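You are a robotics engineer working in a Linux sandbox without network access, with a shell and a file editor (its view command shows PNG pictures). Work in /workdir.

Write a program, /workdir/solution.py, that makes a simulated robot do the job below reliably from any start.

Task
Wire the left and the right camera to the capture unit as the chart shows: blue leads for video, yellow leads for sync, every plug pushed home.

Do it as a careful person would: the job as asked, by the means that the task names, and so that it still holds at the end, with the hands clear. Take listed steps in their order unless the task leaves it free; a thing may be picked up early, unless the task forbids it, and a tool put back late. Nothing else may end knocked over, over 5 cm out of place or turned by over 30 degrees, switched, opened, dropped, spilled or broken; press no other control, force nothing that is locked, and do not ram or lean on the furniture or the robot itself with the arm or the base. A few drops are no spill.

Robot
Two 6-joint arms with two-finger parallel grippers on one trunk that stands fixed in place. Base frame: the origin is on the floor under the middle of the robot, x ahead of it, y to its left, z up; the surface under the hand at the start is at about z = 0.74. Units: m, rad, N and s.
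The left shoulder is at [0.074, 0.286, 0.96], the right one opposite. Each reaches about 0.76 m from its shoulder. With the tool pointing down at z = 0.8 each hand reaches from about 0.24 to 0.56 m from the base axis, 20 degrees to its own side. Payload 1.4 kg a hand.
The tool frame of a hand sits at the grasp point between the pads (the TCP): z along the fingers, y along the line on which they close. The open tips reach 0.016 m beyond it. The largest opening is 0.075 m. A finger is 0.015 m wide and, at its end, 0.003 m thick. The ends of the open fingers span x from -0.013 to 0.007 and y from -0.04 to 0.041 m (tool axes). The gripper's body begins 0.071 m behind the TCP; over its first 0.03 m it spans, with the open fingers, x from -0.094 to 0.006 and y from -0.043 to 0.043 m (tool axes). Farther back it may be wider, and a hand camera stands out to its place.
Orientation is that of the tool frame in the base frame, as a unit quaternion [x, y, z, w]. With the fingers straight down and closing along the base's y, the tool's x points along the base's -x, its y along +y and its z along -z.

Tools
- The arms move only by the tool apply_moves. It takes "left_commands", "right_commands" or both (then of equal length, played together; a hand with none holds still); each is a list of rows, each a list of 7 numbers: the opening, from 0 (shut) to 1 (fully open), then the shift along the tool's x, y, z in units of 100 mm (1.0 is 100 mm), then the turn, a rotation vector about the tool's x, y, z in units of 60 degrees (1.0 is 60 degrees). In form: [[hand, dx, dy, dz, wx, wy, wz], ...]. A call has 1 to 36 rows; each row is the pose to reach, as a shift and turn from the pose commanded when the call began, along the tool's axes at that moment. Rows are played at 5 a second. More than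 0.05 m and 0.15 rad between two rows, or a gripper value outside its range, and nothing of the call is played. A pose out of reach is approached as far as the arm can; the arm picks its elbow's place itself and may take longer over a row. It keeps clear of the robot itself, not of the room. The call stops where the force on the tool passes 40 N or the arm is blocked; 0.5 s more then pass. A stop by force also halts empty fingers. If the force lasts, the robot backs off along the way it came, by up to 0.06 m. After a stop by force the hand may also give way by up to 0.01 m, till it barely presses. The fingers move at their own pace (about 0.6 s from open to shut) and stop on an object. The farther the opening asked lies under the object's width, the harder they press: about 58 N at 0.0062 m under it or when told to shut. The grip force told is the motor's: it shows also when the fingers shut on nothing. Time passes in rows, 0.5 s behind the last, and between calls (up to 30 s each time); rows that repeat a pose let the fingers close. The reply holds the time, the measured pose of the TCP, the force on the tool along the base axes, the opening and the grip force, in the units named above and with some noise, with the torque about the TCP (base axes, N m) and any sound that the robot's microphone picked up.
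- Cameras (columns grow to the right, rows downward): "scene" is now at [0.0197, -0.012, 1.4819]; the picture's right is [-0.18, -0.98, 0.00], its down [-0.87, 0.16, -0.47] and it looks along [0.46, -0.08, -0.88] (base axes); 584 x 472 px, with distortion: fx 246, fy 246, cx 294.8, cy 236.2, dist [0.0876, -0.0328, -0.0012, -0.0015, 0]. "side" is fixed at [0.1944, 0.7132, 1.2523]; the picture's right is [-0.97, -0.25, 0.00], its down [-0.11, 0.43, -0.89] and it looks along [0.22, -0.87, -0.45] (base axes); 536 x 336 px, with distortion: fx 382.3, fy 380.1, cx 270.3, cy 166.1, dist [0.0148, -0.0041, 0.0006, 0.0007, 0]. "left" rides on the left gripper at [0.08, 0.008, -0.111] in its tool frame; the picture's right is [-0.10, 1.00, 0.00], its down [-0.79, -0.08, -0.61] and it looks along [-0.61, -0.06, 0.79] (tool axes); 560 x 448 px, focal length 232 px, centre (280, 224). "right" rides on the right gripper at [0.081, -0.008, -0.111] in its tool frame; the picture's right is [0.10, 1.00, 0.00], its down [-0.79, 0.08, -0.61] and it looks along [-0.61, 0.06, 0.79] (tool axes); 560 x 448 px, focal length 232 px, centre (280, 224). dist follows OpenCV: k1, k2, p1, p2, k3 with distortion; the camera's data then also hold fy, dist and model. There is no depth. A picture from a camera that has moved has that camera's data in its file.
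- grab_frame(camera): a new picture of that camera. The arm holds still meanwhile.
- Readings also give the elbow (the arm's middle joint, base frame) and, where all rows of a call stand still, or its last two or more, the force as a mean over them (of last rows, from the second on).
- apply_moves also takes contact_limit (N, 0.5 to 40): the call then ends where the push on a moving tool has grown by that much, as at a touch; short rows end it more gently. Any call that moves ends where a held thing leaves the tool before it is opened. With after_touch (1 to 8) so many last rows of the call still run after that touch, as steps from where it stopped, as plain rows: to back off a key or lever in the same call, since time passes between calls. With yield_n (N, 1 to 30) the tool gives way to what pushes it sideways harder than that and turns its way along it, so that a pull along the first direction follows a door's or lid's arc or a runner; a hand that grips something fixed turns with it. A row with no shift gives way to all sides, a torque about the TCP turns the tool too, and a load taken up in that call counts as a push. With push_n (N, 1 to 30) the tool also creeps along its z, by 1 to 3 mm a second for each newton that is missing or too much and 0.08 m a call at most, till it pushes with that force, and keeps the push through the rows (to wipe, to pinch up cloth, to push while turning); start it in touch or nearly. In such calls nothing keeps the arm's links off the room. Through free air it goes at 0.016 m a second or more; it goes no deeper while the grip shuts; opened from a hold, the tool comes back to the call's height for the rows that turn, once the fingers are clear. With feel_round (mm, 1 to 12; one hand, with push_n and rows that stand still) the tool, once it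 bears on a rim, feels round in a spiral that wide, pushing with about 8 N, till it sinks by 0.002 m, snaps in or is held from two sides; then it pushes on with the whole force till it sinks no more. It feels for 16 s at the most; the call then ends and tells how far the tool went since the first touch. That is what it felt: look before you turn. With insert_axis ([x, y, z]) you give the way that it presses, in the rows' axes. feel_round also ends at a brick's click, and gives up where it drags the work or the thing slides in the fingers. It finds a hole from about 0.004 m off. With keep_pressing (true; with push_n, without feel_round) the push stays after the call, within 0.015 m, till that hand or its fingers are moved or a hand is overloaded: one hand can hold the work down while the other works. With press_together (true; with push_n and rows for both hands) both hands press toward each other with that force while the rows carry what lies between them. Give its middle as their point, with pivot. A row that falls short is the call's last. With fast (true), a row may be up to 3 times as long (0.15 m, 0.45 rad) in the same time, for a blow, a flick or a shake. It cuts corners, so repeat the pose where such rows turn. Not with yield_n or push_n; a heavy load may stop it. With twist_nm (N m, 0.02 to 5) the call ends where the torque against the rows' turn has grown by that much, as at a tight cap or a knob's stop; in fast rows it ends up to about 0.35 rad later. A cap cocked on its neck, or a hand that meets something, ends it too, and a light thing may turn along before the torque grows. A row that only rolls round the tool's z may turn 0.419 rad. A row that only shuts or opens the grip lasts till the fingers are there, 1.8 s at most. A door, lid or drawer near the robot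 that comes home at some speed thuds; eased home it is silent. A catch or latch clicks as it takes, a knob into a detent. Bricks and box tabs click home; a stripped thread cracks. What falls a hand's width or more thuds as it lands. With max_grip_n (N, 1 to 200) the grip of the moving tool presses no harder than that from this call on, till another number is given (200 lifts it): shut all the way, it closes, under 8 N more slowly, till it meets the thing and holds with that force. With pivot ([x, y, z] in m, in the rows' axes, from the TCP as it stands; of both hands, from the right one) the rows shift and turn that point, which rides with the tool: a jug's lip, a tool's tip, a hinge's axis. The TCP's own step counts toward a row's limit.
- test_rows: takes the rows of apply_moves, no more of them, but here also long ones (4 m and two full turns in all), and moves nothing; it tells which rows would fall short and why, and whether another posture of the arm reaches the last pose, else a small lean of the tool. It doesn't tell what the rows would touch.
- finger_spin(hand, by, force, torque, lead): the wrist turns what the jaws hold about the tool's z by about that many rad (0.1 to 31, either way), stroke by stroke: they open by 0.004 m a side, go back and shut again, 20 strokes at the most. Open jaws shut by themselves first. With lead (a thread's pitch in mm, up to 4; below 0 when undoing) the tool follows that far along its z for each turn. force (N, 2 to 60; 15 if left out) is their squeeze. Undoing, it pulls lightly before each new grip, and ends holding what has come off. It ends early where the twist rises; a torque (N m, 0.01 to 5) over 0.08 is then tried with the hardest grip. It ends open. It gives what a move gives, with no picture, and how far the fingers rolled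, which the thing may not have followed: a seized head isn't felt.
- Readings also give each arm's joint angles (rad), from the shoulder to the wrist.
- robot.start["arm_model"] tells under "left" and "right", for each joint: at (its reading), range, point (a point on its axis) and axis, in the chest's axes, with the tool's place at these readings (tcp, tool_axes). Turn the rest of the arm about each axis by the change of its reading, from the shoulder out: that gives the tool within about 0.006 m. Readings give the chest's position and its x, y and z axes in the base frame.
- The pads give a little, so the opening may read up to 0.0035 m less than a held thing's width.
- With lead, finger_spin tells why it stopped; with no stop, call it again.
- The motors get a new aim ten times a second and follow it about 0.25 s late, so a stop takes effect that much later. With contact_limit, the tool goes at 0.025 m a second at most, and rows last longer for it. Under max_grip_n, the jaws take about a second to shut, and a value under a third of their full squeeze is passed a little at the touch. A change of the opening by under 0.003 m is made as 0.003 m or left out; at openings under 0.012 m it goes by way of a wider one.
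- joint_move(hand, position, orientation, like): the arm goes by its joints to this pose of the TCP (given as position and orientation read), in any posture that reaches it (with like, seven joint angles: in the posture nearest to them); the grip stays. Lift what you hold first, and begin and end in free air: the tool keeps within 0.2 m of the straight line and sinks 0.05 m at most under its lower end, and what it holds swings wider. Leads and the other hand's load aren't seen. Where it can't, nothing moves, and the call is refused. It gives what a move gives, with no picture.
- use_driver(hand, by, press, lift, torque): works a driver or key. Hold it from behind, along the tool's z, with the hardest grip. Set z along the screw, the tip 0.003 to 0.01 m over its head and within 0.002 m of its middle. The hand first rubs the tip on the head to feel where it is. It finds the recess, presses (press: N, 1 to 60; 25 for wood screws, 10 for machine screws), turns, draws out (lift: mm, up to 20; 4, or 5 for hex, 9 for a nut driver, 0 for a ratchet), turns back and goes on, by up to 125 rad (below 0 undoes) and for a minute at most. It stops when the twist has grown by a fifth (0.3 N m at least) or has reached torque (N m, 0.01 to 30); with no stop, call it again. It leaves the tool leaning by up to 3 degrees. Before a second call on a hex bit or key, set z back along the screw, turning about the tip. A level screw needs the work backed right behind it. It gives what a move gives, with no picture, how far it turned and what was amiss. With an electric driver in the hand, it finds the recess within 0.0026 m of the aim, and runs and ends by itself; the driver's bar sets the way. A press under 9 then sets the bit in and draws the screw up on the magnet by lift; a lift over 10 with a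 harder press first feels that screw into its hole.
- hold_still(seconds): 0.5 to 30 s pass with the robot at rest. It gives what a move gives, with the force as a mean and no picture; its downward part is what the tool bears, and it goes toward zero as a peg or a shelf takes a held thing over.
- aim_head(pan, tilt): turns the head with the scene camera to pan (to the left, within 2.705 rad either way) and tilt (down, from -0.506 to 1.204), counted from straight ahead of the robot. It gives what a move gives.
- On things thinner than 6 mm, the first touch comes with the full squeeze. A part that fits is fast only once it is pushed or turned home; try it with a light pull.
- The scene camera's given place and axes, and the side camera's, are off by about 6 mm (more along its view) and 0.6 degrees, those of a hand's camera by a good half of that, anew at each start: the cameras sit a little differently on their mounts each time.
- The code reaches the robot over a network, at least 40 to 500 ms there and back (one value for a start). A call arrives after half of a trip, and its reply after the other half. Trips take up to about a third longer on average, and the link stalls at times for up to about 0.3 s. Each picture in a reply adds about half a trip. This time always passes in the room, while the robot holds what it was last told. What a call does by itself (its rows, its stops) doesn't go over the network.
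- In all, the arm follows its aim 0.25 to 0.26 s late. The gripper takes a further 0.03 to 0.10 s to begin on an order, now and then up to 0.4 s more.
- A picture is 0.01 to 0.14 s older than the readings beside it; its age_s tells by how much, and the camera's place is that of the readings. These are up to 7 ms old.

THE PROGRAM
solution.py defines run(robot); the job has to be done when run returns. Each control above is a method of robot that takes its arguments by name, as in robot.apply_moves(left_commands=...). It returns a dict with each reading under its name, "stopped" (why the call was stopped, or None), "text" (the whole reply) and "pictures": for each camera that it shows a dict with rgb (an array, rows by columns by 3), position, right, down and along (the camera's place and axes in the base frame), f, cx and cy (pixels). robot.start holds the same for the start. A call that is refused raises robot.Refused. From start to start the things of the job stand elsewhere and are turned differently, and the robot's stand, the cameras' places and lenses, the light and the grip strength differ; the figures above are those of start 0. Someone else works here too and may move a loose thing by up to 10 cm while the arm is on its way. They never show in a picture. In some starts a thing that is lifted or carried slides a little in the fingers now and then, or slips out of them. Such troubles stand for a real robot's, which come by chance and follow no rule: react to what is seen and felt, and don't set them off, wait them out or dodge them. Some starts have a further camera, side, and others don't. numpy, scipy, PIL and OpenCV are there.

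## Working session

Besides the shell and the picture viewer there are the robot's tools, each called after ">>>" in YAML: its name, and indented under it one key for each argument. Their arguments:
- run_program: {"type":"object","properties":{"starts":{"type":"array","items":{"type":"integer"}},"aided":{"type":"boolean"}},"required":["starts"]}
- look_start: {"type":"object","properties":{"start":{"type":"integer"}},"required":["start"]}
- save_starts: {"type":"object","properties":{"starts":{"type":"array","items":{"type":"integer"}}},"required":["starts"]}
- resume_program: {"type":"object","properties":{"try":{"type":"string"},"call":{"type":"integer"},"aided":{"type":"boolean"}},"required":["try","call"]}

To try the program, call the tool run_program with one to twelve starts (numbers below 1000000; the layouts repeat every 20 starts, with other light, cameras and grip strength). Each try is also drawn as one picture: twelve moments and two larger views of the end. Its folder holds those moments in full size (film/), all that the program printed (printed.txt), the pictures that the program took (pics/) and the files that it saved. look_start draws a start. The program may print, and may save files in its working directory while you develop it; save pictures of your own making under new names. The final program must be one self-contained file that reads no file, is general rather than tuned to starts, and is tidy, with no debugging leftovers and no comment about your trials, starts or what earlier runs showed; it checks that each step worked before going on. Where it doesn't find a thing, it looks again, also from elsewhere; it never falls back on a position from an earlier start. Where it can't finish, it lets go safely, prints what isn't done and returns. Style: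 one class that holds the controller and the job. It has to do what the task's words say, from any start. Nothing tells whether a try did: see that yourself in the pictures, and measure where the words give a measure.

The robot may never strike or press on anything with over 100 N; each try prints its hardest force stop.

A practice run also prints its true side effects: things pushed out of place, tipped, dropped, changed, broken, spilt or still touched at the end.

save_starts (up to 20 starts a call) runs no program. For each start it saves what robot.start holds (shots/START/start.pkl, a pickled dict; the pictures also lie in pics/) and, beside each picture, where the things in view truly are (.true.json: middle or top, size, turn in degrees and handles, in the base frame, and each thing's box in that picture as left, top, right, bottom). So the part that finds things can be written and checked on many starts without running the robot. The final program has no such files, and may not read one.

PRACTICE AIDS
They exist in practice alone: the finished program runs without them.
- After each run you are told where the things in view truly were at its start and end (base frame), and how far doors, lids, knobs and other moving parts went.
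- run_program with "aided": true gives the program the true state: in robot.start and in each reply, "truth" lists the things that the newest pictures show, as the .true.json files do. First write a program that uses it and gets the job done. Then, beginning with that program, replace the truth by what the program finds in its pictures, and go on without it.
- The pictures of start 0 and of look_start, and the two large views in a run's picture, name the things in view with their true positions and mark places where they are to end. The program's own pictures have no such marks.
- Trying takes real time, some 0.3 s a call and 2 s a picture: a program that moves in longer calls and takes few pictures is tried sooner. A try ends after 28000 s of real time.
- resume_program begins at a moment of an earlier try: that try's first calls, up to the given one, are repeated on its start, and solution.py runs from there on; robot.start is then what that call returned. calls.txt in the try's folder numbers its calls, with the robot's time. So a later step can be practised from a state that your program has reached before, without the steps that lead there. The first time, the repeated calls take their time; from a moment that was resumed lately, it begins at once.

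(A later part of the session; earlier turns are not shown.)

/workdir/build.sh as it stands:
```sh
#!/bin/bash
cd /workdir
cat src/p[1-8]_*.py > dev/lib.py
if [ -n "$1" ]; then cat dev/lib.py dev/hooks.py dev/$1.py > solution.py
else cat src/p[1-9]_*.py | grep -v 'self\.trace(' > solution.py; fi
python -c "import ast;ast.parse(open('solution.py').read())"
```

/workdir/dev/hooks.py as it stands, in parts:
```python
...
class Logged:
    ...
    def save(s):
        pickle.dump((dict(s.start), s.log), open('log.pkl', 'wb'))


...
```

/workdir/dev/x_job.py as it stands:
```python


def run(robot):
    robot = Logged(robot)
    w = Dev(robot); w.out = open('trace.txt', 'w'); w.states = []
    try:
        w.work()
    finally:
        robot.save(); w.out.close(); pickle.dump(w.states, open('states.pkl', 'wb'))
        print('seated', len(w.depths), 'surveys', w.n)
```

```bash
cd /workdir && ls runs/036_start2016/pics/*.png | sed -n 1,60p | xargs -n1 basename | tr '\n' ' '; python - <<'E'
from PIL import Image, ImageDraw
import glob, os
f=sorted(glob.glob('runs/036_start2016/pics/*.png'), key=lambda p:int(os.path.basename(p).split('_')[0]))
f=[p for p in f if int(os.path.basename(p).split('_')[0])>0]
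sel=f[10:13]+f[17:20]
W=Image.new('RGB',(1680,896))
for i,p in enumerate(sel):
    im=Image.open(p).convert('RGB'); ImageDraw.Draw(im).text((5,5),os.path.basename(p),fill=(255,0,0)); W.paste(im,((i%3)*560,(i//3)*448))
W.save('view/f2016.png')
E
cat src/p3_leads.py
```

```text
000_left.png 000_right.png 000_scene.png 000_side.png 008_left.png 010_left.png 013_left.png 017_right.png 019_right.png 022_right.png 026_left.png 028_left.png 031_right.png 033_right.png 040_left.png 043_left.png 047_left.png 057_left.png 060_left.png 063_right.png 065_right.png 072_left.png 074_left.png 078_left.png 083_left.png 095_left.png 097_left.png 1003_left.png 1005_left.png 1007_right.png 1009_right.png 100_right.png 1013_left.png 1024_left.png 1026_left.png 1028_right.png 102_right.png 1030_right.png 1034_left.png 1037_left.png 1040_left.png 1049_left.png 1051_left.png 1053_right.png 1055_right.png 1059_left.png 1062_left.png 1071_left.png 1073_left.png 1075_right.png 1077_right.png 107_right.png 1081_left.png 1092_left.png 1094_left.png 1096_right.png 1099_right.png 1103_left.png 1106_left.png 1110_left.png 

# ---------------------------------------------------------------- the leads
# A plug's frame lies on its axis at the front of its body; x points to the tip.

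BODY_LENGTH, BOOT_LENGTH, NOSE_LENGTH, PLUG_HEIGHT = 0.028, 0.010, 0.013, 0.007
MAP_CORNER, MAP_STEP, MAP_SHAPE = np.array([0.12, -0.62]), 0.002, (280, 620)
# Boxes in the rig's frame: the unit, and each camera's body and foot.
RIG_BOXES = [np.array([[0, -0.11, 0], [0.15, 0.11, 0.091]])] + [
    np.array(box) + Y * side * CAMERA_OFFSET for side in (1, -1)
    for box in ([[0, -0.036, 0.040], [0.10, 0.036, 0.091]], [[0.0, -0.036, 0], [0.07, 0.036, 0.006]])]


def box_corners(box):
    return np.stack(np.meshgrid(*np.transpose(box)), -1).reshape(-1, 3)


def map_points(height):
    return np.dstack([np.moveaxis(np.indices(MAP_SHAPE), 0, 2) * MAP_STEP + MAP_CORNER, np.full(MAP_SHAPE, height)])


def map_values(image, points):
    return sample(image, np.atleast_2d((points[..., :2] - MAP_CORNER) / MAP_STEP)[None, ..., ::-1].reshape(
        -1, points.shape[-2], 2)).reshape(points.shape[:-1])


def lead_colours(view):
    """For each kind of lead, how much of each pixel has its colour."""
    blue, yellow = colour_maps(view, 0.6)
    return {VIDEO: np.clip((blue - 0.02) / 0.14, 0, 1), SYNC: np.clip((yellow - 0.05) / 0.14, 0, 1)}


def table_map(views, height):
    """The leads' colours on the table seen from above, each place from the pictures that show it best."""
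    points = map_points(TABLE + height)
    total, colours = np.zeros(MAP_SHAPE, np.float32), {VIDEO: 0, SYNC: 0}
    for view in views:
        uv, sight = pixels(view, points), view.pose[:3, 3] - points
        clear = cv2.erode(in_sight(view, uv, 2).astype(np.float32), np.ones((3, 3)))
        weight = clear * cv2.blur(clear, (9, 9)) ** 4 * (0.3 * sight[..., 2] / (sight ** 2).sum(2)) ** 8
        total = total + weight
        colours = {kind: colours[kind] + weight * sample(tint, uv) for kind, tint in view.colours.items()}
    colours = {kind: (tint / (total + 1e-12)).astype(np.float32) for kind, tint in colours.items()}
    for tint in colours.values():
        wide = cv2.morphologyEx((tint > 0.15).astype(np.uint8), cv2.MORPH_OPEN, np.ones((25, 25)))
        tint[grown(wide, 12) > 0] = 0
    return colours


def patch(back, front, inner, outer):
    """Points of two strips that lie along a plug, mirrored about its axis."""
    across = np.linspace(inner, outer, 3)
    return np.stack(np.meshgrid(np.linspace(back, front, 7), np.r_[across, -across], [0]), -1).reshape(-1, 3)


def plug_guesses(tint):
    """Poses at which a map shows a thick coloured end with a thin tail, the best first."""
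    thick = cv2.blur(tint, (5, 5))
    spots = map_points(TABLE + PLUG_HEIGHT)[thick > 0.7]
    if not 0 < len(spots) < 30000:
        return []
    parts = [(patch(-0.011, 0.011, 0.001, 0.0045), 1.0), (patch(-0.036, -0.018, 0, 0.001), 0.4),
             (patch(0.019, 0.030, 0.001, 0.006), -0.7), (patch(-0.040, -0.026, 0.007, 0.011), -0.4),
             (patch(-0.010, 0.010, 0.014, 0.018), -0.3)]
    yaws = np.radians(np.arange(0, 360, 6))
    scores = np.array([sum(weight * map_values(tint, spots[:, None] + part @ rotation(Z * yaw).T).mean(1)
                           for part, weight in parts) for yaw in yaws])
    guesses = []
    for i in np.argsort(-scores.max(0)):
        if scores[:, i].max() > 0.6 and all(np.linalg.norm(spots[i] - other) > 0.014 for other, _, _ in guesses):
            guesses.append((spots[i], yaws[scores[:, i].argmax()], scores[:, i].max()))
    return [(level_pose(spot, yaw) @ frame(X * BODY_LENGTH / 2), score) for spot, yaw, score in guesses]


def ring(x, radius, count=16):
    angles = np.arange(count) * 2 * np.pi / count
    return np.c_[np.full(count, x), radius * np.cos(angles), radius * np.sin(angles)]


def rounded_box(box, radius):
    core = box_corners(np.array(box) + [[radius], [-radius]])
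    out = np.array([way for way in np.ndindex(2, 2, 2) if any(way)]) * 1.0
    out *= radius / np.linalg.norm(out, axis=1)[:, None]
    return np.vstack([corner + out * np.sign(corner - core.mean(0)) for corner in core])


PLUG_BODY = {VIDEO: rounded_box([[-BODY_LENGTH, -0.0079, -0.0068], [0, 0.0079, 0.0068]], 0.0015),
             SYNC: np.vstack([ring(0, 0.0067, 32), ring(-BODY_LENGTH, 0.0067, 32)])}
PLUG_TAIL = np.vstack([ring(-BODY_LENGTH, 0.0048), ring(-BODY_LENGTH - BOOT_LENGTH, 0.004), ring(-0.06, 0.005)])
PLUG_NOSE = box_corners([[0, -0.006, -0.004], [NOSE_LENGTH, 0.006, 0.004]])


def plug_outline(view, kind):
    """The outline, for fit_outline, of a plug's body where neither its tail nor its nose covers it."""
    body = PLUG_BODY[kind]

    def outline(pose):
        uv = project(view, carry(pose, body))
        hull = cv2.convexHull(uv.astype(np.float32), returnPoints=False).ravel()
        hull = np.r_[hull, hull[0]]
        sides = np.diff(uv[hull], axis=0)
        lengths = np.r_[0, np.cumsum(np.linalg.norm(sides, axis=1))]
        along = np.linspace(0, lengths[-1], int(np.clip(lengths[-1] / 1.5, 24, 90)), endpoint=False)
        points = np.column_stack([np.interp(along, lengths, body[hull, k]) for k in range(3)])
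        normals = sides[np.searchsorted(lengths, along, "right") - 1][:, ::-1] * [-1, 1]
        normals /= np.linalg.norm(normals, axis=1)[:, None]
        faces_camera = pose[:3, 0] @ pose[:3, 3] < 0
        covers = [cv2.convexHull(project(view, carry(pose, part)).astype(np.float32))
                  for part in (PLUG_TAIL, PLUG_NOSE)[:1 + faces_camera]]
        free = np.array([all(cv2.pointPolygonTest(cover, spot, True) < -1.0 for cover in covers)
                         for spot in project(view, carry(pose, points)).tolist()])
        return points[free], normals[free], np.full(free.sum(), kind)
    return outline


def fit_plug(view, kind, guesses, shifts, degrees, reaches, trust=1.25):
    """The plug's outline fitted to the picture from these guesses; the first counts for more, by a factor."""
    covariance = np.diag(np.r_[shifts, np.radians(degrees)] ** 2)
    outline, tint = plug_outline(view, kind), view.rgb @ CHANNELS[kind]
    fits = [fit_outline(view, outline, inverse(view.pose) @ guess, covariance, reaches) for guess in guesses]
    for fit in fits:
        fit.score = 0.0
        if fit.hits > 8:
            points, normals, _ = outline(fit.pose)
            uv = project(view, carry(fit.pose, points))[None]
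            contrast = sample(tint, uv + 1.5 * normals) - sample(tint, uv - 1.5 * normals)
            fit.score = fit.share * np.clip(contrast / 5, 0, 1).mean() ** 3
        fit.pose = view.pose @ fit.pose
    return max(fits, key=lambda fit: fit.score * (trust if fit is fits[0] else 1))


def fit_lying_plug(view, kind, plug, doubt, reaches):
    """Fit a plug that lies about here, within doubt. Its cable may lift its rear, or twist it onto an edge."""
    steps = [frame(doubt * np.array([x, y, 0])) for x, y in product((0, -1.5, 1.5), (0, -1.2, 1.2))]
    leeway = [doubt, doubt, 0.0005 + 0.1 * doubt], [2, 2, 1000 * doubt + 1], reaches
    fit = fit_plug(view, kind, [plug @ step for step in steps], *leeway)
    if fit.share > 0.85:
        return fit
    attitudes = [frame(0, rotation(Y * dip)) for dip in (0, 0.25)]
    attitudes += [frame(Z * 0.003, rotation(X * roll)) for roll in (-0.8, 0.8) if kind == VIDEO]
    flat = level_pose(plug[:3, 3], heading(plug))
    other = fit_plug(view, kind, [flat @ step @ attitude for step, attitude in product(steps, attitudes)], *leeway)
    return other if other.share > 0.8 and other.score > 1.25 * fit.score else fit
```

View /workdir/view/f2016.png

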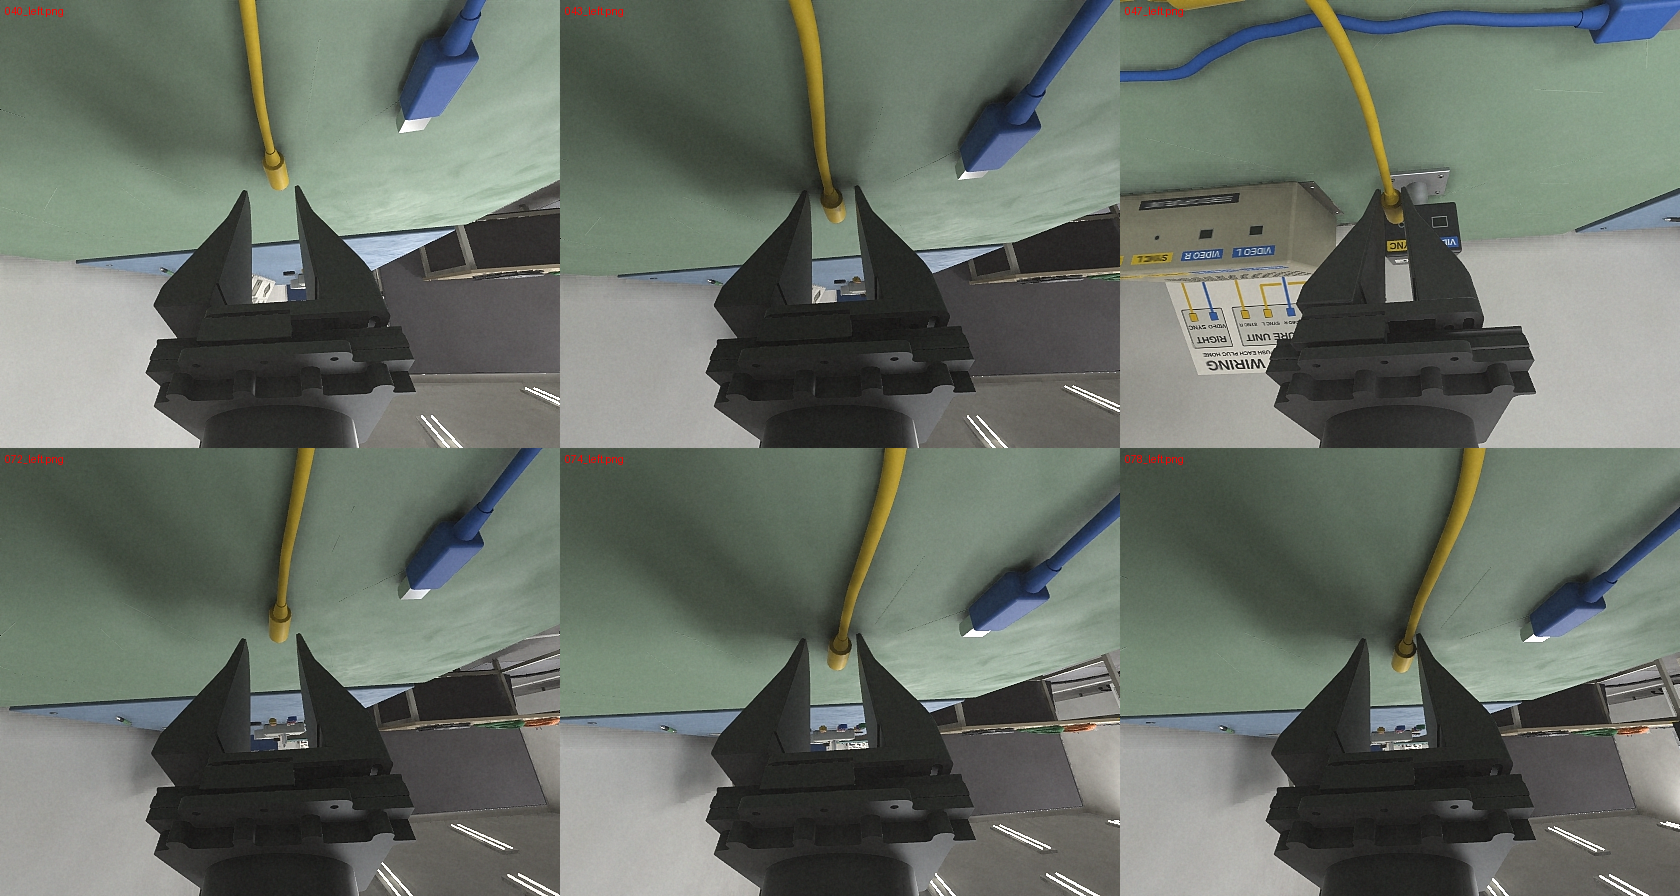

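```bash
cd /workdir && (echo "ROUNDS = 9"; cat dev/x_job.py) > dev/x_short.py && ./build.sh x_short && cat src/p2_vision.py
```

```text
# ---------------------------------------------------------------- pictures

BLUE, YELLOW, LIGHT, DARK, THIN_LINE = range(5)
CHANNELS = np.array([[-1, 0, 1], [0.5, 0.5, -1], [1 / 3] * 3, [-1 / 3] * 3, [1 / 3] * 3], np.float32)
TABLE_COLOUR = np.array([105, 121, 106])
FINGER_TIP = np.array([0.006, 0.0, 0.016])    # the fingers' rear corner, lowest when the hand leans
# A finger's outer rear edge and its inner front edge: x, y beyond half the opening, z.
FINGER_BACK = np.array([[6, 2.77, 16.44], [6, 4.14, 9], [6, 7.62, -10.48], [6, 23.57, -48.75], [6, 23.73, -60]]) / 1000
FINGER_FRONT = np.array([[-5, 0.03, 16], [-20, 0.27, 0], [-45, 2.32, -26]]) / 1000


def new_view(picture, gains=1.0):
    rgb = np.asarray(picture["rgb"], np.float32)[..., :3] * np.float32(gains)
    return Record(rgb=rgb, f=picture["f"], centre=np.array([picture["cx"], picture["cy"]]) - 0.5,
                  channels=np.ascontiguousarray(np.vstack(np.moveaxis(rgb @ CHANNELS.T, 2, 0))),
                  size=np.array(rgb.shape[1::-1]), hidden=np.zeros(rgb.shape[:2], np.uint8), pose=None)


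def project(view, points):
    """Pixels of points given in the camera's frame."""
    return points[..., :2] / np.maximum(points[..., 2:], 1e-3) * view.f + view.centre


def pixels(view, points):
    return project(view, carry(inverse(view.pose), points))


def sample(image, uv, interpolation=cv2.INTER_LINEAR):
    uv = np.clip(uv, -10, 30000).astype(np.float32)
    return cv2.remap(image, uv[..., 0], uv[..., 1], interpolation)


def in_sight(view, uv, border=5):
    inside = ((uv >= border) & (uv < view.size - 1 - border)).all(-1)
    spot = np.where(inside[..., None], uv, 0).round().astype(int)
    return inside & (view.hidden[spot[..., 1], spot[..., 0]] == 0)


def colour_gains(view):
    """Gains that give the table its usual green, and so undo the camera's colour cast."""
    uv = pixels(view, np.stack(np.meshgrid(np.arange(0.24, 0.5, 0.01), np.arange(-0.45, 0.45, 0.01), [TABLE]), -1))
    columns, rows = uv[in_sight(view, uv)].astype(int).T
    return TABLE_COLOUR / np.median(view.rgb[rows, columns], axis=0)


def fill_hull(mask, uv):
    hull = cv2.convexHull(np.clip(uv * 16, -1e5, 1e5).astype(np.int32))
    cv2.fillConvexPoly(mask, hull, 1, shift=4)


def finger_line(line, side, width):
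    return (line + Y * width / 2) * [1, side, 1]


def gripper_mask(view, mount, width):
    mask = np.zeros_like(view.hidden)
    parts = [[(x, y, z) for x in (0.004, -0.09) for y in (-0.044, 0.044) for z in (-0.066, -0.09)],
             [(x, y, z) for x in (-0.015, -0.07) for y in (-0.033, 0.033) for z in (-0.08, -0.17)]]
    for side in (1, -1):
        back, front = finger_line(FINGER_BACK, side, width), finger_line(FINGER_FRONT, side, width)
        inner = finger_line(FINGER_BACK * [1, 0, 1], side, width)
        parts += [[*back[:3], *inner[:3], *front[:2]], [*back[2:], *inner[2:], *front[1:]],
                  finger_line(np.array([(x, y, z) for x in (0.007, -0.05) for y in (-width / 2, 0.026)
                                        for z in (-0.059, -0.066)]), side, width)]
    for part in parts:
        fill_hull(mask, project(view, carry(inverse(mount), part)))
    return mask


def grown(mask, radius):
    return cv2.dilate(mask, cv2.getStructuringElement(cv2.MORPH_ELLIPSE, (2 * radius + 1,) * 2))


def find_edges(view, uv, normals, channel, reach):
    """How far along each normal the picture's edge lies, and whether there is one."""
    steps = np.arange(-reach - 2.5, reach + 2.51, 0.25)
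    profile = 0
    for aside in (-0.7, 0, 0.7):
        spots = uv[:, None] + steps[:, None] * normals[:, None] + aside * normals[:, None, ::-1] * [-1, 1]
        spots = np.clip(spots, 1, view.size - 3)
        spots[..., 1] += view.size[1] * channel[:, None]
        profile = profile + sample(view.channels, spots, cv2.INTER_CUBIC) / 3
    k = np.arange(-10, 11) * 0.25
    step_kernel = k * np.exp(-k ** 2)
    line_kernel = (1 - 2 * k ** 2) * np.exp(-k ** 2)
    windows = np.lib.stride_tricks.sliding_window_view(profile, len(k), axis=1)
    answer = np.where(channel[:, None] == THIN_LINE, windows @ (2 * line_kernel / np.abs(line_kernel).sum()),
                      windows @ (2 * step_kernel / np.abs(step_kernel).sum()))
    steps = steps[11:-11]
    before, middle, after = answer[:, :-2], answer[:, 1:-1], answer[:, 2:]
    peaks = (middle >= before) & (middle > after)
    best = np.arange(len(uv)), (peaks * middle * np.exp(-0.5 * (steps / reach) ** 2)).argmax(1)
    a, b, c = before[best], middle[best], after[best]
    return steps[best[1]] + 0.125 * (a - c) / np.minimum(a - 2 * b + c, -1e-6), peaks[best] & (b > 5)


def fit_outline(view, outline, guess, covariance, reaches, start=np.zeros(6)):
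    """Move a model, posed in the camera's frame, onto the picture's edges.

    outline(pose) gives its edge points, their inward normals in the picture and their channels.
    """
    prior, step = np.linalg.inv(covariance), start.copy()
    fit = Record(pose=guess, information=np.zeros((6, 6)), hits=0, share=0.0)
    for reach in reaches:
        pose = guess @ twist(step)
        points, normals, channel = outline(pose)
        seen = carry(pose, points)
        uv = project(view, seen)
        keep = in_sight(view, uv) & (seen[:, 2] > 0.02)
        if keep.sum() < 8:
            return fit
        points, normals, channel, seen, uv = points[keep], normals[keep], channel[keep], seen[keep], uv[keep]
        offset, found = find_edges(view, uv, normals, channel, reach)
        pull = np.c_[normals, -(normals * seen[:, :2]).sum(1) / seen[:, 2]] * view.f / seen[:, 2:] @ pose[:3, :3]
        jacobian = np.c_[pull, np.cross(points, pull)]
        change = np.zeros(6)
        for tolerance in reach * np.array([1.0, 0.5, 0.3, 0.2, 0.2]):
            weighted = jacobian.T * found / (1 + ((offset - jacobian @ change) / tolerance) ** 2) / 0.5 ** 2
            change = np.linalg.solve(weighted @ jacobian + prior, weighted @ offset - prior @ step)
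        step = untwist(twist(step) @ twist(change))
    good = found & (np.abs(offset - jacobian @ change) < 0.6)
    return Record(pose=guess @ twist(step), information=weighted @ jacobian, hits=int(good.sum()),
                  share=float(good.mean()))


def edge(start, end, inward, facing, channel, count):
    """Rows of point, direction, inward direction, the face's normal and channel."""
    start, end = np.array(start, float), np.array(end, float)
    points = start + ((np.arange(count) + 0.5) / count)[:, None] * (end - start)
    rest = np.r_[(end - start) / np.linalg.norm(end - start), inward, facing, channel]
    return np.hstack([points, np.tile(rest, (count, 1))])


def rectangle(middle, up, half_width, half_height, channel, long_count, short_count):
    wide, high, facing = Y * half_width, up * half_height, np.cross(up, Y)
    return np.vstack([rows for s in (1, -1) for rows in (
        edge(middle + s * high - 0.85 * wide, middle + s * high + 0.85 * wide, -s * up, facing, channel, long_count),
        edge(middle + s * wide - 0.7 * high, middle + s * wide + 0.7 * high, -s * Y, facing, channel, short_count))])


def circle(middle, radius, channel):
    out = np.array([np.cos(a) * Y + np.sin(a) * Z for a in np.arange(8) * np.pi / 4])
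    return np.hstack([middle + radius * out, np.cross(X, out), -out, np.tile(np.r_[-X, channel], (8, 1))])


def edges_outline(view, edges, placed=np.eye(4)):
    """The outline, for fit_outline, of a table of edges that is placed in the fitted frame."""
    points = carry(placed, edges[:, :3])
    along, inward, facing = (edges[:, k:k + 3] @ placed[:3, :3].T for k in (3, 6, 9))
    channel = edges[:, 12].astype(int)

    def outline(pose):
        sight = inverse(pose)[:3, 3] - points
        front = (sight * facing).sum(1) / np.linalg.norm(sight, axis=1) > np.where(channel >= DARK, 0.05, 0.25)
        uv, ahead, inside = (project(view, carry(pose, points + 1e-4 * way)) for way in (0, along, inward))
        normals = (ahead - uv)[:, ::-1] * [-1, 1]
        normals *= (np.sign((normals * (inside - uv)).sum(1)) / (np.linalg.norm(normals, axis=1) + 1e-12))[:, None]
        return points[front], normals[front], channel[front]
    return outline


def finger_edges(width):
    rows = []
    for side in (1, -1):
        back, front = finger_line(FINGER_BACK, side, width), finger_line(FINGER_FRONT, side, width)
        rows += [edge(a, b, -side * Y, X, DARK, n) for a, b, n in zip(back, back[1:], (4, 6, 20, 10))]
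        rows += [edge(a, b, side * Y, X, DARK, 10) for a, b in zip(front, front[1:])]
        rows.append(edge(back[0] - side * 0.0004 * Y, back[0] - side * 0.0012 * Y, -Z, X, DARK, 5))
    return np.vstack(rows)


# ---------------------------------------------------------------- the rig
# Its frame lies on the table under the middle of the unit's face; x points into the sockets.

VIDEO, SYNC = BLUE, YELLOW
KIND_NAME = {VIDEO: "video", SYNC: "sync"}
UNIT_HEIGHT, CAMERA_HEIGHT, CAMERA_OFFSET = 0.055, 0.060, 0.240


def socket_place(device, hand, kind):
    """The socket for one camera's video or sync, on that camera or on the unit."""
    if device == "unit":
        return np.array([0, (0.052 if kind == VIDEO else -0.052) + 0.026 * SIDE[hand], UNIT_HEIGHT])
    return np.array([0, CAMERA_OFFSET * SIDE[hand] + (0.018 if kind == VIDEO else -0.018), CAMERA_HEIGHT])


def rig_edges():
    rows = [rectangle(Z * (UNIT_HEIGHT - 0.037), Z, 0.055, 0.0055, DARK, 20, 3)]
    for hand in HANDS:
        for kind in (VIDEO, SYNC):
            unit, camera = socket_place("unit", hand, kind), socket_place("camera", hand, kind)
            rows += [rectangle(unit + Z * 0.021, Z, 0.021, 0.005, kind, 10, 3),
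                     rectangle(unit + [0.01856, 0, 0.03545], X, 0.0232, 0.0087, kind, 8, 3),
                     rectangle(camera + Z * 0.0201, Z, 0.01475, 0.0052, kind, 8, 3)]
            if kind == VIDEO:
                rows += [rectangle(unit, Z, 0.00655, 0.0045, DARK, 4, 3),
                         rectangle(camera, Z, 0.0068, 0.0049, THIN_LINE, 4, 3)]
            else:
                rows += [circle(unit, 0.0021, DARK), circle(camera, 0.0025, THIN_LINE)]
        middle = np.array([0, CAMERA_OFFSET * SIDE[hand], CAMERA_HEIGHT])
        rows += [rectangle(middle + [0.0305, 0, 0.0306], X, 0.02825, 0.0116, LIGHT, 10, 5),
                 edge(middle + [0.001, -0.031, -0.0189], middle + [0.001, 0.031, -0.0189], Z, -X, DARK, 14)]
        for s in (1, -1):
            wall = middle + s * 0.0357 * Y
            rows += [edge(wall + [0.002, 0, -0.015], wall + [0.002, 0, 0.026], -s * Y, -s * Y, DARK, 8),
                     edge(wall + [0.004, 0, -0.0189], wall + [0.062, 0, -0.0189], Z, s * Y, DARK, 10)]
    return np.vstack(rows)


RIG_EDGES = rig_edges()


def colour_maps(view, blur):
    """How blue and how yellow each pixel is, whatever its brightness."""
    rgb = cv2.GaussianBlur(view.rgb, (0, 0), blur)
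    red, green, blue = np.moveaxis(rgb / (rgb.sum(2, keepdims=True) + 45), 2, 0)
    return blue - (red + green) / 2, np.minimum(red, green) - blue


def rig_guesses(view, tilt, count):
    """Places of the rig at which its coloured labels best match the picture, if the camera is off by this tilt."""
    blue, yellow = colour_maps(view, 1.2)
    tint = np.clip(blue, 0, 0.12) - np.clip(yellow - 0.05, 0, 0.12)
    tint = np.where(view.hidden, 0, tint).astype(np.float32)
    marks, weights = [], []
    for hand in HANDS:
        for kind in (VIDEO, SYNC):
            unit, camera = socket_place("unit", hand, kind), socket_place("camera", hand, kind)
            sign = 1 if kind == VIDEO else -1
            for aside in (-Y, Y):
                marks += [unit + Z * 0.021 + 0.014 * aside, unit + [0.0186, 0, 0.035] + 0.014 * aside,
                          unit + 0.014 * aside, unit + [0.045, 0, 0.035] + 0.014 * aside]
                weights += [sign, sign, -sign, -sign]
            marks += [camera + Z * 0.02, camera]
            weights += [sign, -sign]
    xs, ys = np.arange(0.38, 0.72, 0.005), np.arange(-0.3, 0.3, 0.006)
    grid = np.stack(np.meshgrid(xs, ys, [TABLE], indexing="ij"), -1).reshape(-1, 3)
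    tilted = frame(view.pose[:3, 3], rotation(tilt)) @ frame(-view.pose[:3, 3])
    guesses = []
    for yaw in np.radians(np.arange(-24, 25, 3)):
        spots = carry(tilted, grid[:, None] + np.array(marks) @ rotation(Z * yaw).T)
        score = sample(tint, pixels(view, spots)) @ weights
        guesses.append((score.max(), tilted @ level_pose(grid[score.argmax()], yaw)))
    return [pose for _, pose in sorted(guesses, key=lambda guess: -guess[0])[:count]]


def fit_rig(view, rig, covariance, reaches, start=np.zeros(6)):
    """The fit's pose is what the rig seems to have moved, in the camera's frame."""
    return fit_outline(view, edges_outline(view, RIG_EDGES, inverse(view.pose) @ rig), np.eye(4),
                       covariance, reaches, start)
```

>>> run_program:
  starts: [2016]
  aided: true

```text
start 2016: the program ran to its end; ended at 636 s after 255 calls; force stops 0; side effects: none; picture: runs/037_start2016/film.png
truly, at the start (base frame, m): video lead middle [0.292, -0.057, 0.743]; video plug middle [0.312, 0.191, 0.747], turned -5.0 degrees; video plug middle [0.271, -0.304, 0.747], turned 175.0 degrees; sync lead middle [0.383, -0.158, 0.743]; sync plug middle [0.375, 0.103, 0.747], turned 2.0 degrees; sync plug middle [0.391, -0.419, 0.747], turned -178.0 degrees; video lead middle [0.403, 0.031, 0.743]; video plug middle [0.405, 0.28, 0.747], turned -1.0 degrees; video plug middle [0.409, -0.217, 0.747], turned -176.0 degrees; sync lead middle [0.472, 0.073, 0.743]; sync plug middle [0.479, 0.334, 0.747], turned -2.0 degrees; sync plug middle [0.463, -0.188, 0.747], turned 178.0 degrees
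truly, at the end (base frame, m): video lead middle [0.292, -0.057, 0.743]; video plug middle [0.312, 0.191, 0.747], turned -5.0 degrees; video plug middle [0.271, -0.304, 0.747], turned 175.0 degrees; sync lead middle [0.383, -0.158, 0.743]; sync plug middle [0.375, 0.103, 0.747], turned 2.0 degrees; sync plug middle [0.391, -0.419, 0.747], turned -178.0 degrees; video lead middle [0.385, 0.064, 0.748]; video plug middle [0.396, 0.308, 0.747], turned -13.0 degrees; video plug middle [0.413, -0.182, 0.747], turned -171.0 degrees; sync lead middle [0.395, -0.232, 0.767]; sync plug middle [0.523, -0.138, 0.795], turned -90.0 degrees; sync plug middle [0.523, -0.318, 0.8], turned -90.0 degrees
Setback: the plug has slid in the fingers
Setback: the plug has slid in the fingers
Setback: the plug has slid in the fingers
Setback: the plug has slid in the fingers
Setback: the plug has slid in the fingers
Not done: the left video socket of the camera is not wired as the chart shows
Not done: the left video socket of the unit is not wired as the chart shows
Not done: the right video socket of the camera is not wired as the chart shows
Not done: the right video socket of the unit is not wired as the chart shows
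Not done: the left sync socket of the camera is not wired as the chart shows
Not done: the left sync socket of the unit is not wired as the chart shows
seated 2 surveys 9
```

```bash
cd /workdir && cut -c1-200 runs/037_start2016/trace.txt | head -90; cat dev/logs.py; cat dev/rp.py | head -60
```

```text
26 SURVEY 0 0 c-42 by103 pp | 0 c-43 by103 pp | 1 c-36 byinf pp | 1 c-35 byinf pp []
26 PLUG IN 0.23 ('camera', 'left', 1) left (0, 35, 0) 0.0284 [467.5 343.9 747. ] 84.0
31 hover 53 0.9815 [-4.2  2.5 -0.5  3.5 25.1 47.8]
32 touch 0.003 [-1.5  1.6 -0.1 -1.2  3.3 -5.6] [-6.3  2.8  3.6]
33 down 47 1.0 [ 1.7  2.3 -0.1]
34 shut 0.0126
36 held 13 0.197 [  -2.8   -0.9    0.7   -2.7 -423.8   14.5] [0.]
37 SETBACK the plug has slid in the fingers
50 SURVEY 1 0 c-42 by72 pp | 0 c-43 by72 pp | 1 c-35 by85 pp | 1 c-35 by85 pp []
50 PLUG IN 0.64 ('camera', 'left', 1) left (10, 35, 0) 0.0308 [467.5 341.9 747. ] 84.0
55 hover 51 1.0 [-2.  -0.1  2.5  2.8 25.7 50.1]
56 touch 0.003 [-0.5  1.6  3.   3.   6.8 -8.9] [-6.3  1.4  3.6]
57 down 47 1.0 [4.4 1.7 3. ]
59 touch 0.003 [ 1.1  2.   0.3 -0.9 -3.1 -2.9] [-6.9  2.3  3.1]
60 down 42 0.8936 [ 1.8 -1.6  0.2]
61 shut 0.0126
64 held 9 0.2903 [ -0.6   0.2   2.    0.5 390.4   3.6] [9.5]
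65 SETBACK the plug has slid in the fingers
80 SURVEY 2 0 c-42 by104 pp | 0 c-42 by104 pp | 1 c-36 byinf pp | 1 c-33 byinf pp []
80 PLUG IN 0.74 ('camera', 'right', 1) right (10, 35, 0) 0.0308 [ 442.5 -199.9  747. ] -96.0
85 hover 51 1.0 [-1.4 -3.8 -0.5  1.4 16.5 39.1]
86 touch 0.003 [  0.9  -0.1  -0.8   1.   -4.1 -10.5] [-0.1 -0.5  2.4]
87 touch 0.006 [ 1.4  0.4 -1.1 -1.3 -3.4  1.6] [1.3 1.  6.2]
88 down 46 1.0 [ 0.7  1.2 -1.1]
89 shut 0.0126
91 held 30 0.6522 [  0.7   0.1   0.7   0.2 -22.5 -14. ] [6.9]
92 feel 0.008 [-2.9] [-6.3 -0.2  0.3]
93 face [-3.7]
96 held 35 0.7609 [  4.5   0.2  -0.1  -1.8 -44.2 -10.1] [10.1]
97 stroke [0.  0.5] [ 2.   0.5 -0.3 -0.   4.7  1.2]
98 push 8 [ 7.3  0.4 -0.1  0.6 -0.2  0.1] False
99 push 20 [13.5 -0.  -0.2 -0.9 -4.2 -2.3] True
110 SURVEY 3 0 c-26 by64 pp | 0 c-43 by64 pp | 1 c-37 by2 pp | 1 c-10 by2 pS [-0.4]
110 SHIFT 0.0 ('unit', 'right', 1) left 0 (0, 35, 0) 0.0284 [428.3 115.3 747. ] 72.0 [  22.8   14.     0.     0.     0.  -261.8]
114 hover 50 1.0 [-0.4  2.9  0.5 -4.6 28.9 40.6]
115 touch 0.003 [ 1.  -0.9  1.6  0.  -2.5 -6.8] [-5.5  5.6  4.4]
116 down 46 0.9583 [ 1.3 -0.8  1.6]
117 shut 0.0126
131 SURVEY 4 0 c-16 by77 pp | 0 c-43 by77 pp | 1 c-37 by25 pp | 1 c-8 by25 pS [-0.4]
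131 PLUG IN -0.63 ('unit', 'right', 1) right (0, 35, 0) 0.0284 [459.7 122.8 747. ] 66.0
135 hover 52 1.0 [-6.   7.2 -0.8  2.9 39.2 56.1]
136 touch 0.003 [ 1.9  0.4  0.8  5.8 -5.6 -6.2] [ 0.4 -0.1  2.2]
137 down 41 0.9318 [ 1.6 -1.3  0.8]
138 shut 0.0126
140 held 27 0.6279 [-0.3  0.1 -3.  -0.3 56.9  6.2] [8.7]
141 feel 0.008 [-3.] [-6.3 -1.1  0.9]
142 face [-4.9]
145 held 32 0.7273 [ 4.6  0.5 -4.3 -1.  16.5  9.2] [12.2]
146 stroke [0.  0.5] [ 2.3  0.4 -0.5 -1.7  6.8  3.2]
147 push 8 [ 8.1  0.5 -0.3  2.7  8.   3. ] False
148 push 20 [13.6  0.4 -0.5  3.2 -2.2  4.7] True
159 SURVEY 5 0 c-41 by99 pp | 0 c-43 by99 pp | 1 c-36 by58 pp | 1 c9 by58 SS [-0.5 -0.4]
159 PLUG IN 0.87 ('camera', 'left', 0) left (0, 35, 0) 0.0312 [388. 290. 747.] 90.0
164 hover 60 0.9375 [  0.4  -2.1   0.8   6.8   2.3 -41.5]
165 touch 0.003 [-1.4  1.7  2.1 10.2 11.6 -0.8] [ 0.2 -1.5  6.8]
166 down 47 0.746 [4.3 2.3 2.1]
168 touch 0.003 [-1.5  1.6 -0.1  1.7  2.4  1.8] [-1.3  1.   5.8]
169 down 41 0.6508 [ 1.1 -0.  -0.1]
170 shut 0.0152
172 held 14 0.3415 [ -1.3  -0.   -2.   -2.7 297.9   0.4] [10.6]
173 SETBACK the plug has slid in the fingers
186 SURVEY 6 0 c-43 by90 pp | 0 c-41 by90 pp | 1 c-39 by60 pp | 1 c10 by60 SS [-0.5 -0.4]
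186 PLUG IN 1.31 ('camera', 'left', 0) left (10, 35, 0) 0.0336 [396.9 291.7 747. ] 78.0
191 hover 56 0.875 [ 0.6  3.2  0.3 -0.6  9.2 90.6]
192 touch 0.003 [  0.4  -1.5   2.4   0.6   1.  -12.8] [-6.  -0.2  5.5]
193 down 43 0.6935 [-1.1  0.3  2.4]
194 shut 0.0152
197 held 15 0.2941 [ -0.2  -1.7  -1.3   6.6 130.3   3.3] [11.1]
198 SETBACK the plug has slid in the fingers
213 SURVEY 7 0 c-40 byinf pp | 0 c-43 byinf pp | 1 c-37 by59 pp | 1 c9 by59 SS [-0.4 -0.4]
213 SHIFT 1.43 ('camera', 'left', 0) left 0 (0, 35, 0) 0.0312 [396. 298. 747.] 90.0 [ -22.7   20.3    0.     0.     0.  -261.8]
218 hover 60 0.9375 [-1.2  2.3  0.6 -4.  14.4 60.2]
219 touch 0.003 [ -0.9   0.7   2.7   4.7   6.1 -14.1] [-6.1  1.6  6.2]
220 down 52 0.8254 [4.2 1.4 2.7]
221 shut 0.0152
235 SURVEY 8 0 c-38 byinf pp | 0 c-43 byinf pp | 1 c-37 by56 pp | 1 c9 by56 SS [-0.5 -0.4]
235 PLUG IN 1.19 ('camera', 'left', 0) left (0, 35, 0) 0.0312 [380.9 319.7 747. ] 78.0
239 hover 56 0.8615 [-0.6 -1.2  0.3  7.7  2.8  5.7]
240 touch 0.003 [-1.5  1.5  2.4 11.1  5.7 -4.1] [-0.3 -0.2  5.3]
241 down 53 0.8548 [3.7 1.8 2.5]
243 touch 0.003 [-0.8  1.9  0.4 -0.6  4.4  1.8] [-0.5  0.1  5.7]
244 down 42 0.6667 [1.  0.2 0.4]
245 shut 0.0152
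247 held 16 0.381 [ -2.7  -1.3  -1.1   3.  288.8   3.5] [9.1]
248 SETBACK the plug has slid in the fingers
import pickle,glob,cv2,numpy as np,copy
def rundir(s,n=None):
    return sorted(glob.glob(f'/workdir/runs/{"%03d"%n if n else "*"}_start{s}'))[-1]
def load(d):
    st,L=pickle.load(open(d+'/log.pkl','rb'))
    return st,L
def pic(e):
    p=dict(list(e[2]['pictures'].values())[0]); p['rgb']=cv2.imdecode(p['rgb'],1); return p
def survey(s): return load(rundir(s,5 if s<10 else 6))
class Refused(Exception): pass
class End(BaseException): pass
class Replay:
    Refused=Refused
    def __init__(s,st,L,stop=None): s.start=st;s.L=L;s.i=0;s.stop=stop
    def __getattr__(s,name):
        def call(**kw):
            if s.i>=len(s.L) or s.i==s.stop: raise End()
            e=s.L[s.i]
            if e[0]!=name: print('replay diverges at',s.i,name,e[0]); raise End()
            s.i+=1; r=dict(e[2])
            if 'refused' in r: raise Refused(r['refused'])
            if r.get('pictures'): r['pictures']={k:{**p,'rgb':cv2.imdecode(p['rgb'],1)} for k,p in r['pictures'].items()}
            return r
        return call
"""replay a run with its own solution.py; hooks get (module, wiring, replay)"""
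import sys,pickle,os; sys.path.insert(0,'/workdir/dev')
from logs import *
import importlib.util
np.set_printoptions(precision=2, suppress=True, linewidth=200)
def module(path):
    spec=importlib.util.spec_from_file_location('sol',path); m=importlib.util.module_from_spec(spec); spec.loader.exec_module(m); return m
def replay(d,hook,stop=None):
    st,L=load(d); m=module(d+'/solution.py'); R=Replay(st,L,stop); W=[]
    oi=m.Wiring.__init__
    def init(self,robot): oi(self,robot); W.append(self); hook(m,self,R)
    m.Wiring.__init__=init; m.Logged.save=lambda s:None
    t='/tmp/rp%d'%os.getpid(); os.makedirs(t,exist_ok=True); os.chdir(t)
    so=sys.stdout
    try: m.run(R)
    except End: pass
    return m,W[0],R
```

```bash
cd /workdir && cat dev/hc.py | head -50; ls dev/fitcases | head -5; ls dev/fitcases | wc -l; cat dev/dumpfits.py; cat dev/fc.py; cat dev/fits.py | head -60
```

```text
"""held cases with truth in the rig's frame"""
from fc import *
import re,glob,os,json
from logs import *
def held_cases(pat='*'):
    out=[]
    for f in sorted(glob.glob('/workdir/dev/fitcases/%s.pkl'%pat)):
        n,s=map(int,os.path.basename(f)[:-4].split('_')); d=rundir(s,n)
        raw=open(d+'/trace.txt').read().split('\n'); tr=[l.split() for l in raw if l]
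        rig=pickle.load(open(d+'/states.pkl','rb'))[0]['rig']
        rx=0.48 if rig[0,3]<0.505 else 0.53; ry=round((rig[1,3]+0.01)/0.05)*0.05-0.01
        for c in pickle.load(open(f,'rb')):
            if c['what']!='held' or c['truth'] is None: continue
            i=next((i for i,t in enumerate(tr) if t[0]==str(c['c']) and t[1]=='held'),None)
            if i is None or i+1>=len(tr): continue
            P=[]
            for k in range(i+2,len(tr)):
                if tr[k][1]!='push': break
                v=list(map(float,re.search(r'\[(.*)\]',raw[k]).group(1).split())); P.append((int(tr[k][2]),v,tr[k][-1]=='True'))
            j=max(k for k in range(i) if tr[k][1]=='PLUG'); m=re.search(r"\('(\w+)', '(\w+)', (\d)\) (\w+)",raw[j])
            sock=(m.group(1),m.group(2),int(m.group(3)))
            t=c['truth']; ty=(t['yaw']+90+90)%180-90
            # true rig y: the layout's grid
            ys=np.arange(-0.31,0.3,0.05); ry=ys[np.abs(ys+socket_place(*sock)[1]-t['centre'][1]).argmin()]
            mouth=rig@frame(socket_place(*sock))
            T=frame(np.array(t['centre'])-[rx,ry,TABLE]-socket_place(*sock),rotation(Z*np.radians(ty))@rotation(Y*np.radians(90-t['tilt'])))@frame(X*0.0075)
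            c.update(n=n,hand=m.group(4),sock=sock,mouth=mouth,T=T,P=P,first=tr[i-1][1]=='shut',next=tr[i+1][1],
                     stroke=list(map(float,re.findall(r'\[(.*?)\]',raw[i+1])[1].split())) if tr[i+1][1]=='stroke' else None,
                     out=None if tr[i+1][1]!='stroke' else 'miss' if len(P)==1 else 'OK%d'%(len(P)-1) if P[-1][2] else 'JAM')
            out.append(c)
    return out
def err(c,pose):
    F=inverse(c['mouth'])@pose; T=c['T']
    return np.r_[(carry(T,-X*0.0075)-carry(F,-X*0.0075))*1000, pitch(T)-pitch(F), np.degrees(heading(T)-heading(F)), (carry(T,X*0.013)-carry(F,X*0.013))[1:]*1000]
024_04.pkl
024_06.pkl
024_07.pkl
024_09.pkl
024_10.pkl
23
"""dumpfits.py RUN starts -> /workdir/dev/fitcases/RUN_START.pkl"""
from rp import *
os.makedirs('/workdir/dev/fitcases', exist_ok=True)
n = int(sys.argv[1])
for s in map(int, sys.argv[2].split(',')):
    d = rundir(s, n); out = []
    def hook(m, w, R):
        S = pickle.load(open(d + '/states.pkl', 'rb')); it = iter([e['leads'] for e in S for _ in (0, 1)])
        m.find_leads = lambda views, tint, kind, seated: [L for L in next(it) if L.kind == kind]
        def truth(kind, place):
            r = R.L[R.i - 1][2]
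            T = [t for t in r.get('truth', []) if m.KIND_NAME[kind] + ' plug' in t['name']]
            return min(T, key=lambda t: np.linalg.norm(place - t['centre'])) if T else None
        def pack(view):
            return dict(rgb=cv2.imencode('.png', np.asarray(pic(R.L[R.i - 1])['rgb']))[1], f=view.f, centre=view.centre, pose=view.pose.copy(), hidden=np.packbits(view.hidden > 0), gains=w.grip.arm.gains)
        o = m.fit_lying_plug
        def flp(view, kind, plug, doubt, *a):
            f = o(view, kind, plug, doubt, *a)
            out.append(dict(what='hover' if doubt > 0.004 else 'down', s=s, c=R.i, view=pack(view), kind=kind, plug=plug.copy(), args=(doubt, *a), truth=truth(kind, plug[:3, 3]), fit=f.pose.copy(), hits=f.hits, share=f.share, style=w.grip.style, direct=w.grip.direct, tool=m.true_tool(w.grip.arm)))
            return f
        m.fit_lying_plug = flp
        o2 = m.fit_plug
        def fp(view, kind, guesses, shifts, degrees, reaches, **kw):
            f = o2(view, kind, guesses, shifts, degrees, reaches, **kw)
            if len(guesses) == 15:
                out.append(dict(what='held', s=s, c=R.i, view=pack(view), kind=kind, plug=guesses[0].copy(), args=(shifts, degrees, reaches), truth=truth(kind, guesses[0][:3, 3]), fit=f.pose.copy(), hits=f.hits, share=f.share, tool=m.true_tool(w.grip.arm)))
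            return f
        m.fit_plug = fp
    m, w, R = replay(d, hook)
    pickle.dump(out, open('/workdir/dev/fitcases/%03d_%02d.pkl' % (n, s), 'wb')); print(s, len(out), R.i, len(R.L))
import pickle, glob
from lib import *
np.set_printoptions(precision=2, suppress=True, linewidth=220)
def cases(pat='*'):
    return [c for f in sorted(glob.glob('/workdir/dev/fitcases/%s.pkl' % pat)) for c in pickle.load(open(f, 'rb'))]
def mkview(c):
    v = c['view']; view = new_view(dict(rgb=cv2.imdecode(v['rgb'], 1), f=v['f'], cx=v['centre'][0] + .5, cy=v['centre'][1] + .5), v['gains'])
    view.pose = v['pose']; view.hidden = np.unpackbits(v['hidden'])[:view.hidden.size].reshape(view.hidden.shape).astype(np.uint8)
    return view
def pitch(P): return np.degrees(-np.arcsin(P[2, 0]))
def overlay(c, view, poses, half=35, k=6):
    ctr = pixels(view, carry(poses[0], [-0.014, 0, 0])); x0, y0 = np.clip(ctr - half, 0, view.size - 2 * half).astype(int)
    im = cv2.resize(np.clip(view.rgb * 1.3, 0, 255).astype(np.uint8)[y0:y0 + 2 * half, x0:x0 + 2 * half, ::-1], None, fx=k, fy=k, interpolation=cv2.INTER_CUBIC)
    for P, col in zip(poses, ((0, 0, 255), (0, 255, 0), (255, 255, 255))):
        uv = (pixels(view, carry(P, PLUG_BODY[c['kind']])) - [x0, y0] + 0.5) * k
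        cv2.polylines(im, [cv2.convexHull(uv.astype(np.int32))], True, col, 1)
    return im
"""overlay plug fits: fits.py RUN:START:call,call ... ; red guess, green best fit, white truth"""
from rp import *
from mont import mont
import cv2
ims=[];labs=[];dump=[]
for a in sys.argv[1:]:
    n,s,cs=a.split(':'); cs=[int(c) for c in cs.split(',')]; got={}
    def hook(m,w,R):
        o=m.fit_plug
        def fp(view,kind,guess,*r):
            f=o(view,kind,guess,*r)
            if R.i in cs: got.setdefault(R.i,[]).append((view,kind,guess,f,r))
            return f
        m.fit_plug=fp
        # skip the slow tracer: reuse saved leads
        S=pickle.load(open(R.d+'/states.pkl','rb')); it=iter([e['leads'] for e in S for _ in (0,1)])
        m.find_leads=lambda views,tint,kind,seated:[L for L in next(it) if L.kind==kind]
    import rp
    d=rundir(int(s),int(n)); Replay.d=d
    m,w,R=replay(d,hook,max(cs)+1)
    for c,F in got.items():
        view,kind,guess,_,r=F[0]; f=max((x[3] for x in F),key=lambda f:f.hits*f.share)
        dump.append((a.rsplit(":",1)[0],c,view,kind,guess,r))
        ctr=m.pixels(view,m.carry(guess,[-0.014,0,0])); x0,y0=np.clip(ctr-70,0,view.size-140).astype(int)
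        im=cv2.resize(np.clip(view.rgb,0,255).astype(np.uint8)[y0:y0+140,x0:x0+140,::-1],None,fx=4,fy=4,interpolation=cv2.INTER_CUBIC)
        for P,col in ((guess,(0,0,255)),(f.pose,(0,255,0))):
            uv=(m.pixels(view,m.carry(P,m.PLUG_BODY[kind]))-[x0,y0]+0.5)*4
            cv2.polylines(im,[cv2.convexHull(uv.astype(np.int32))],True,col,1)
        cnt,_=cv2.findContours(cv2.resize(view.hidden[y0:y0+140,x0:x0+140],None,fx=4,fy=4,interpolation=0),1,1); cv2.drawContours(im,cnt,-1,(255,255,255),1)
        ims.append(im); labs.append(f'{n} s{s} c{c} {f.hits} {f.share:.2f}')
mont(ims,'/workdir/view/a.png',3,1.0,labels=labs); pickle.dump(dump,open('/tmp/fits.pkl','wb'))
```

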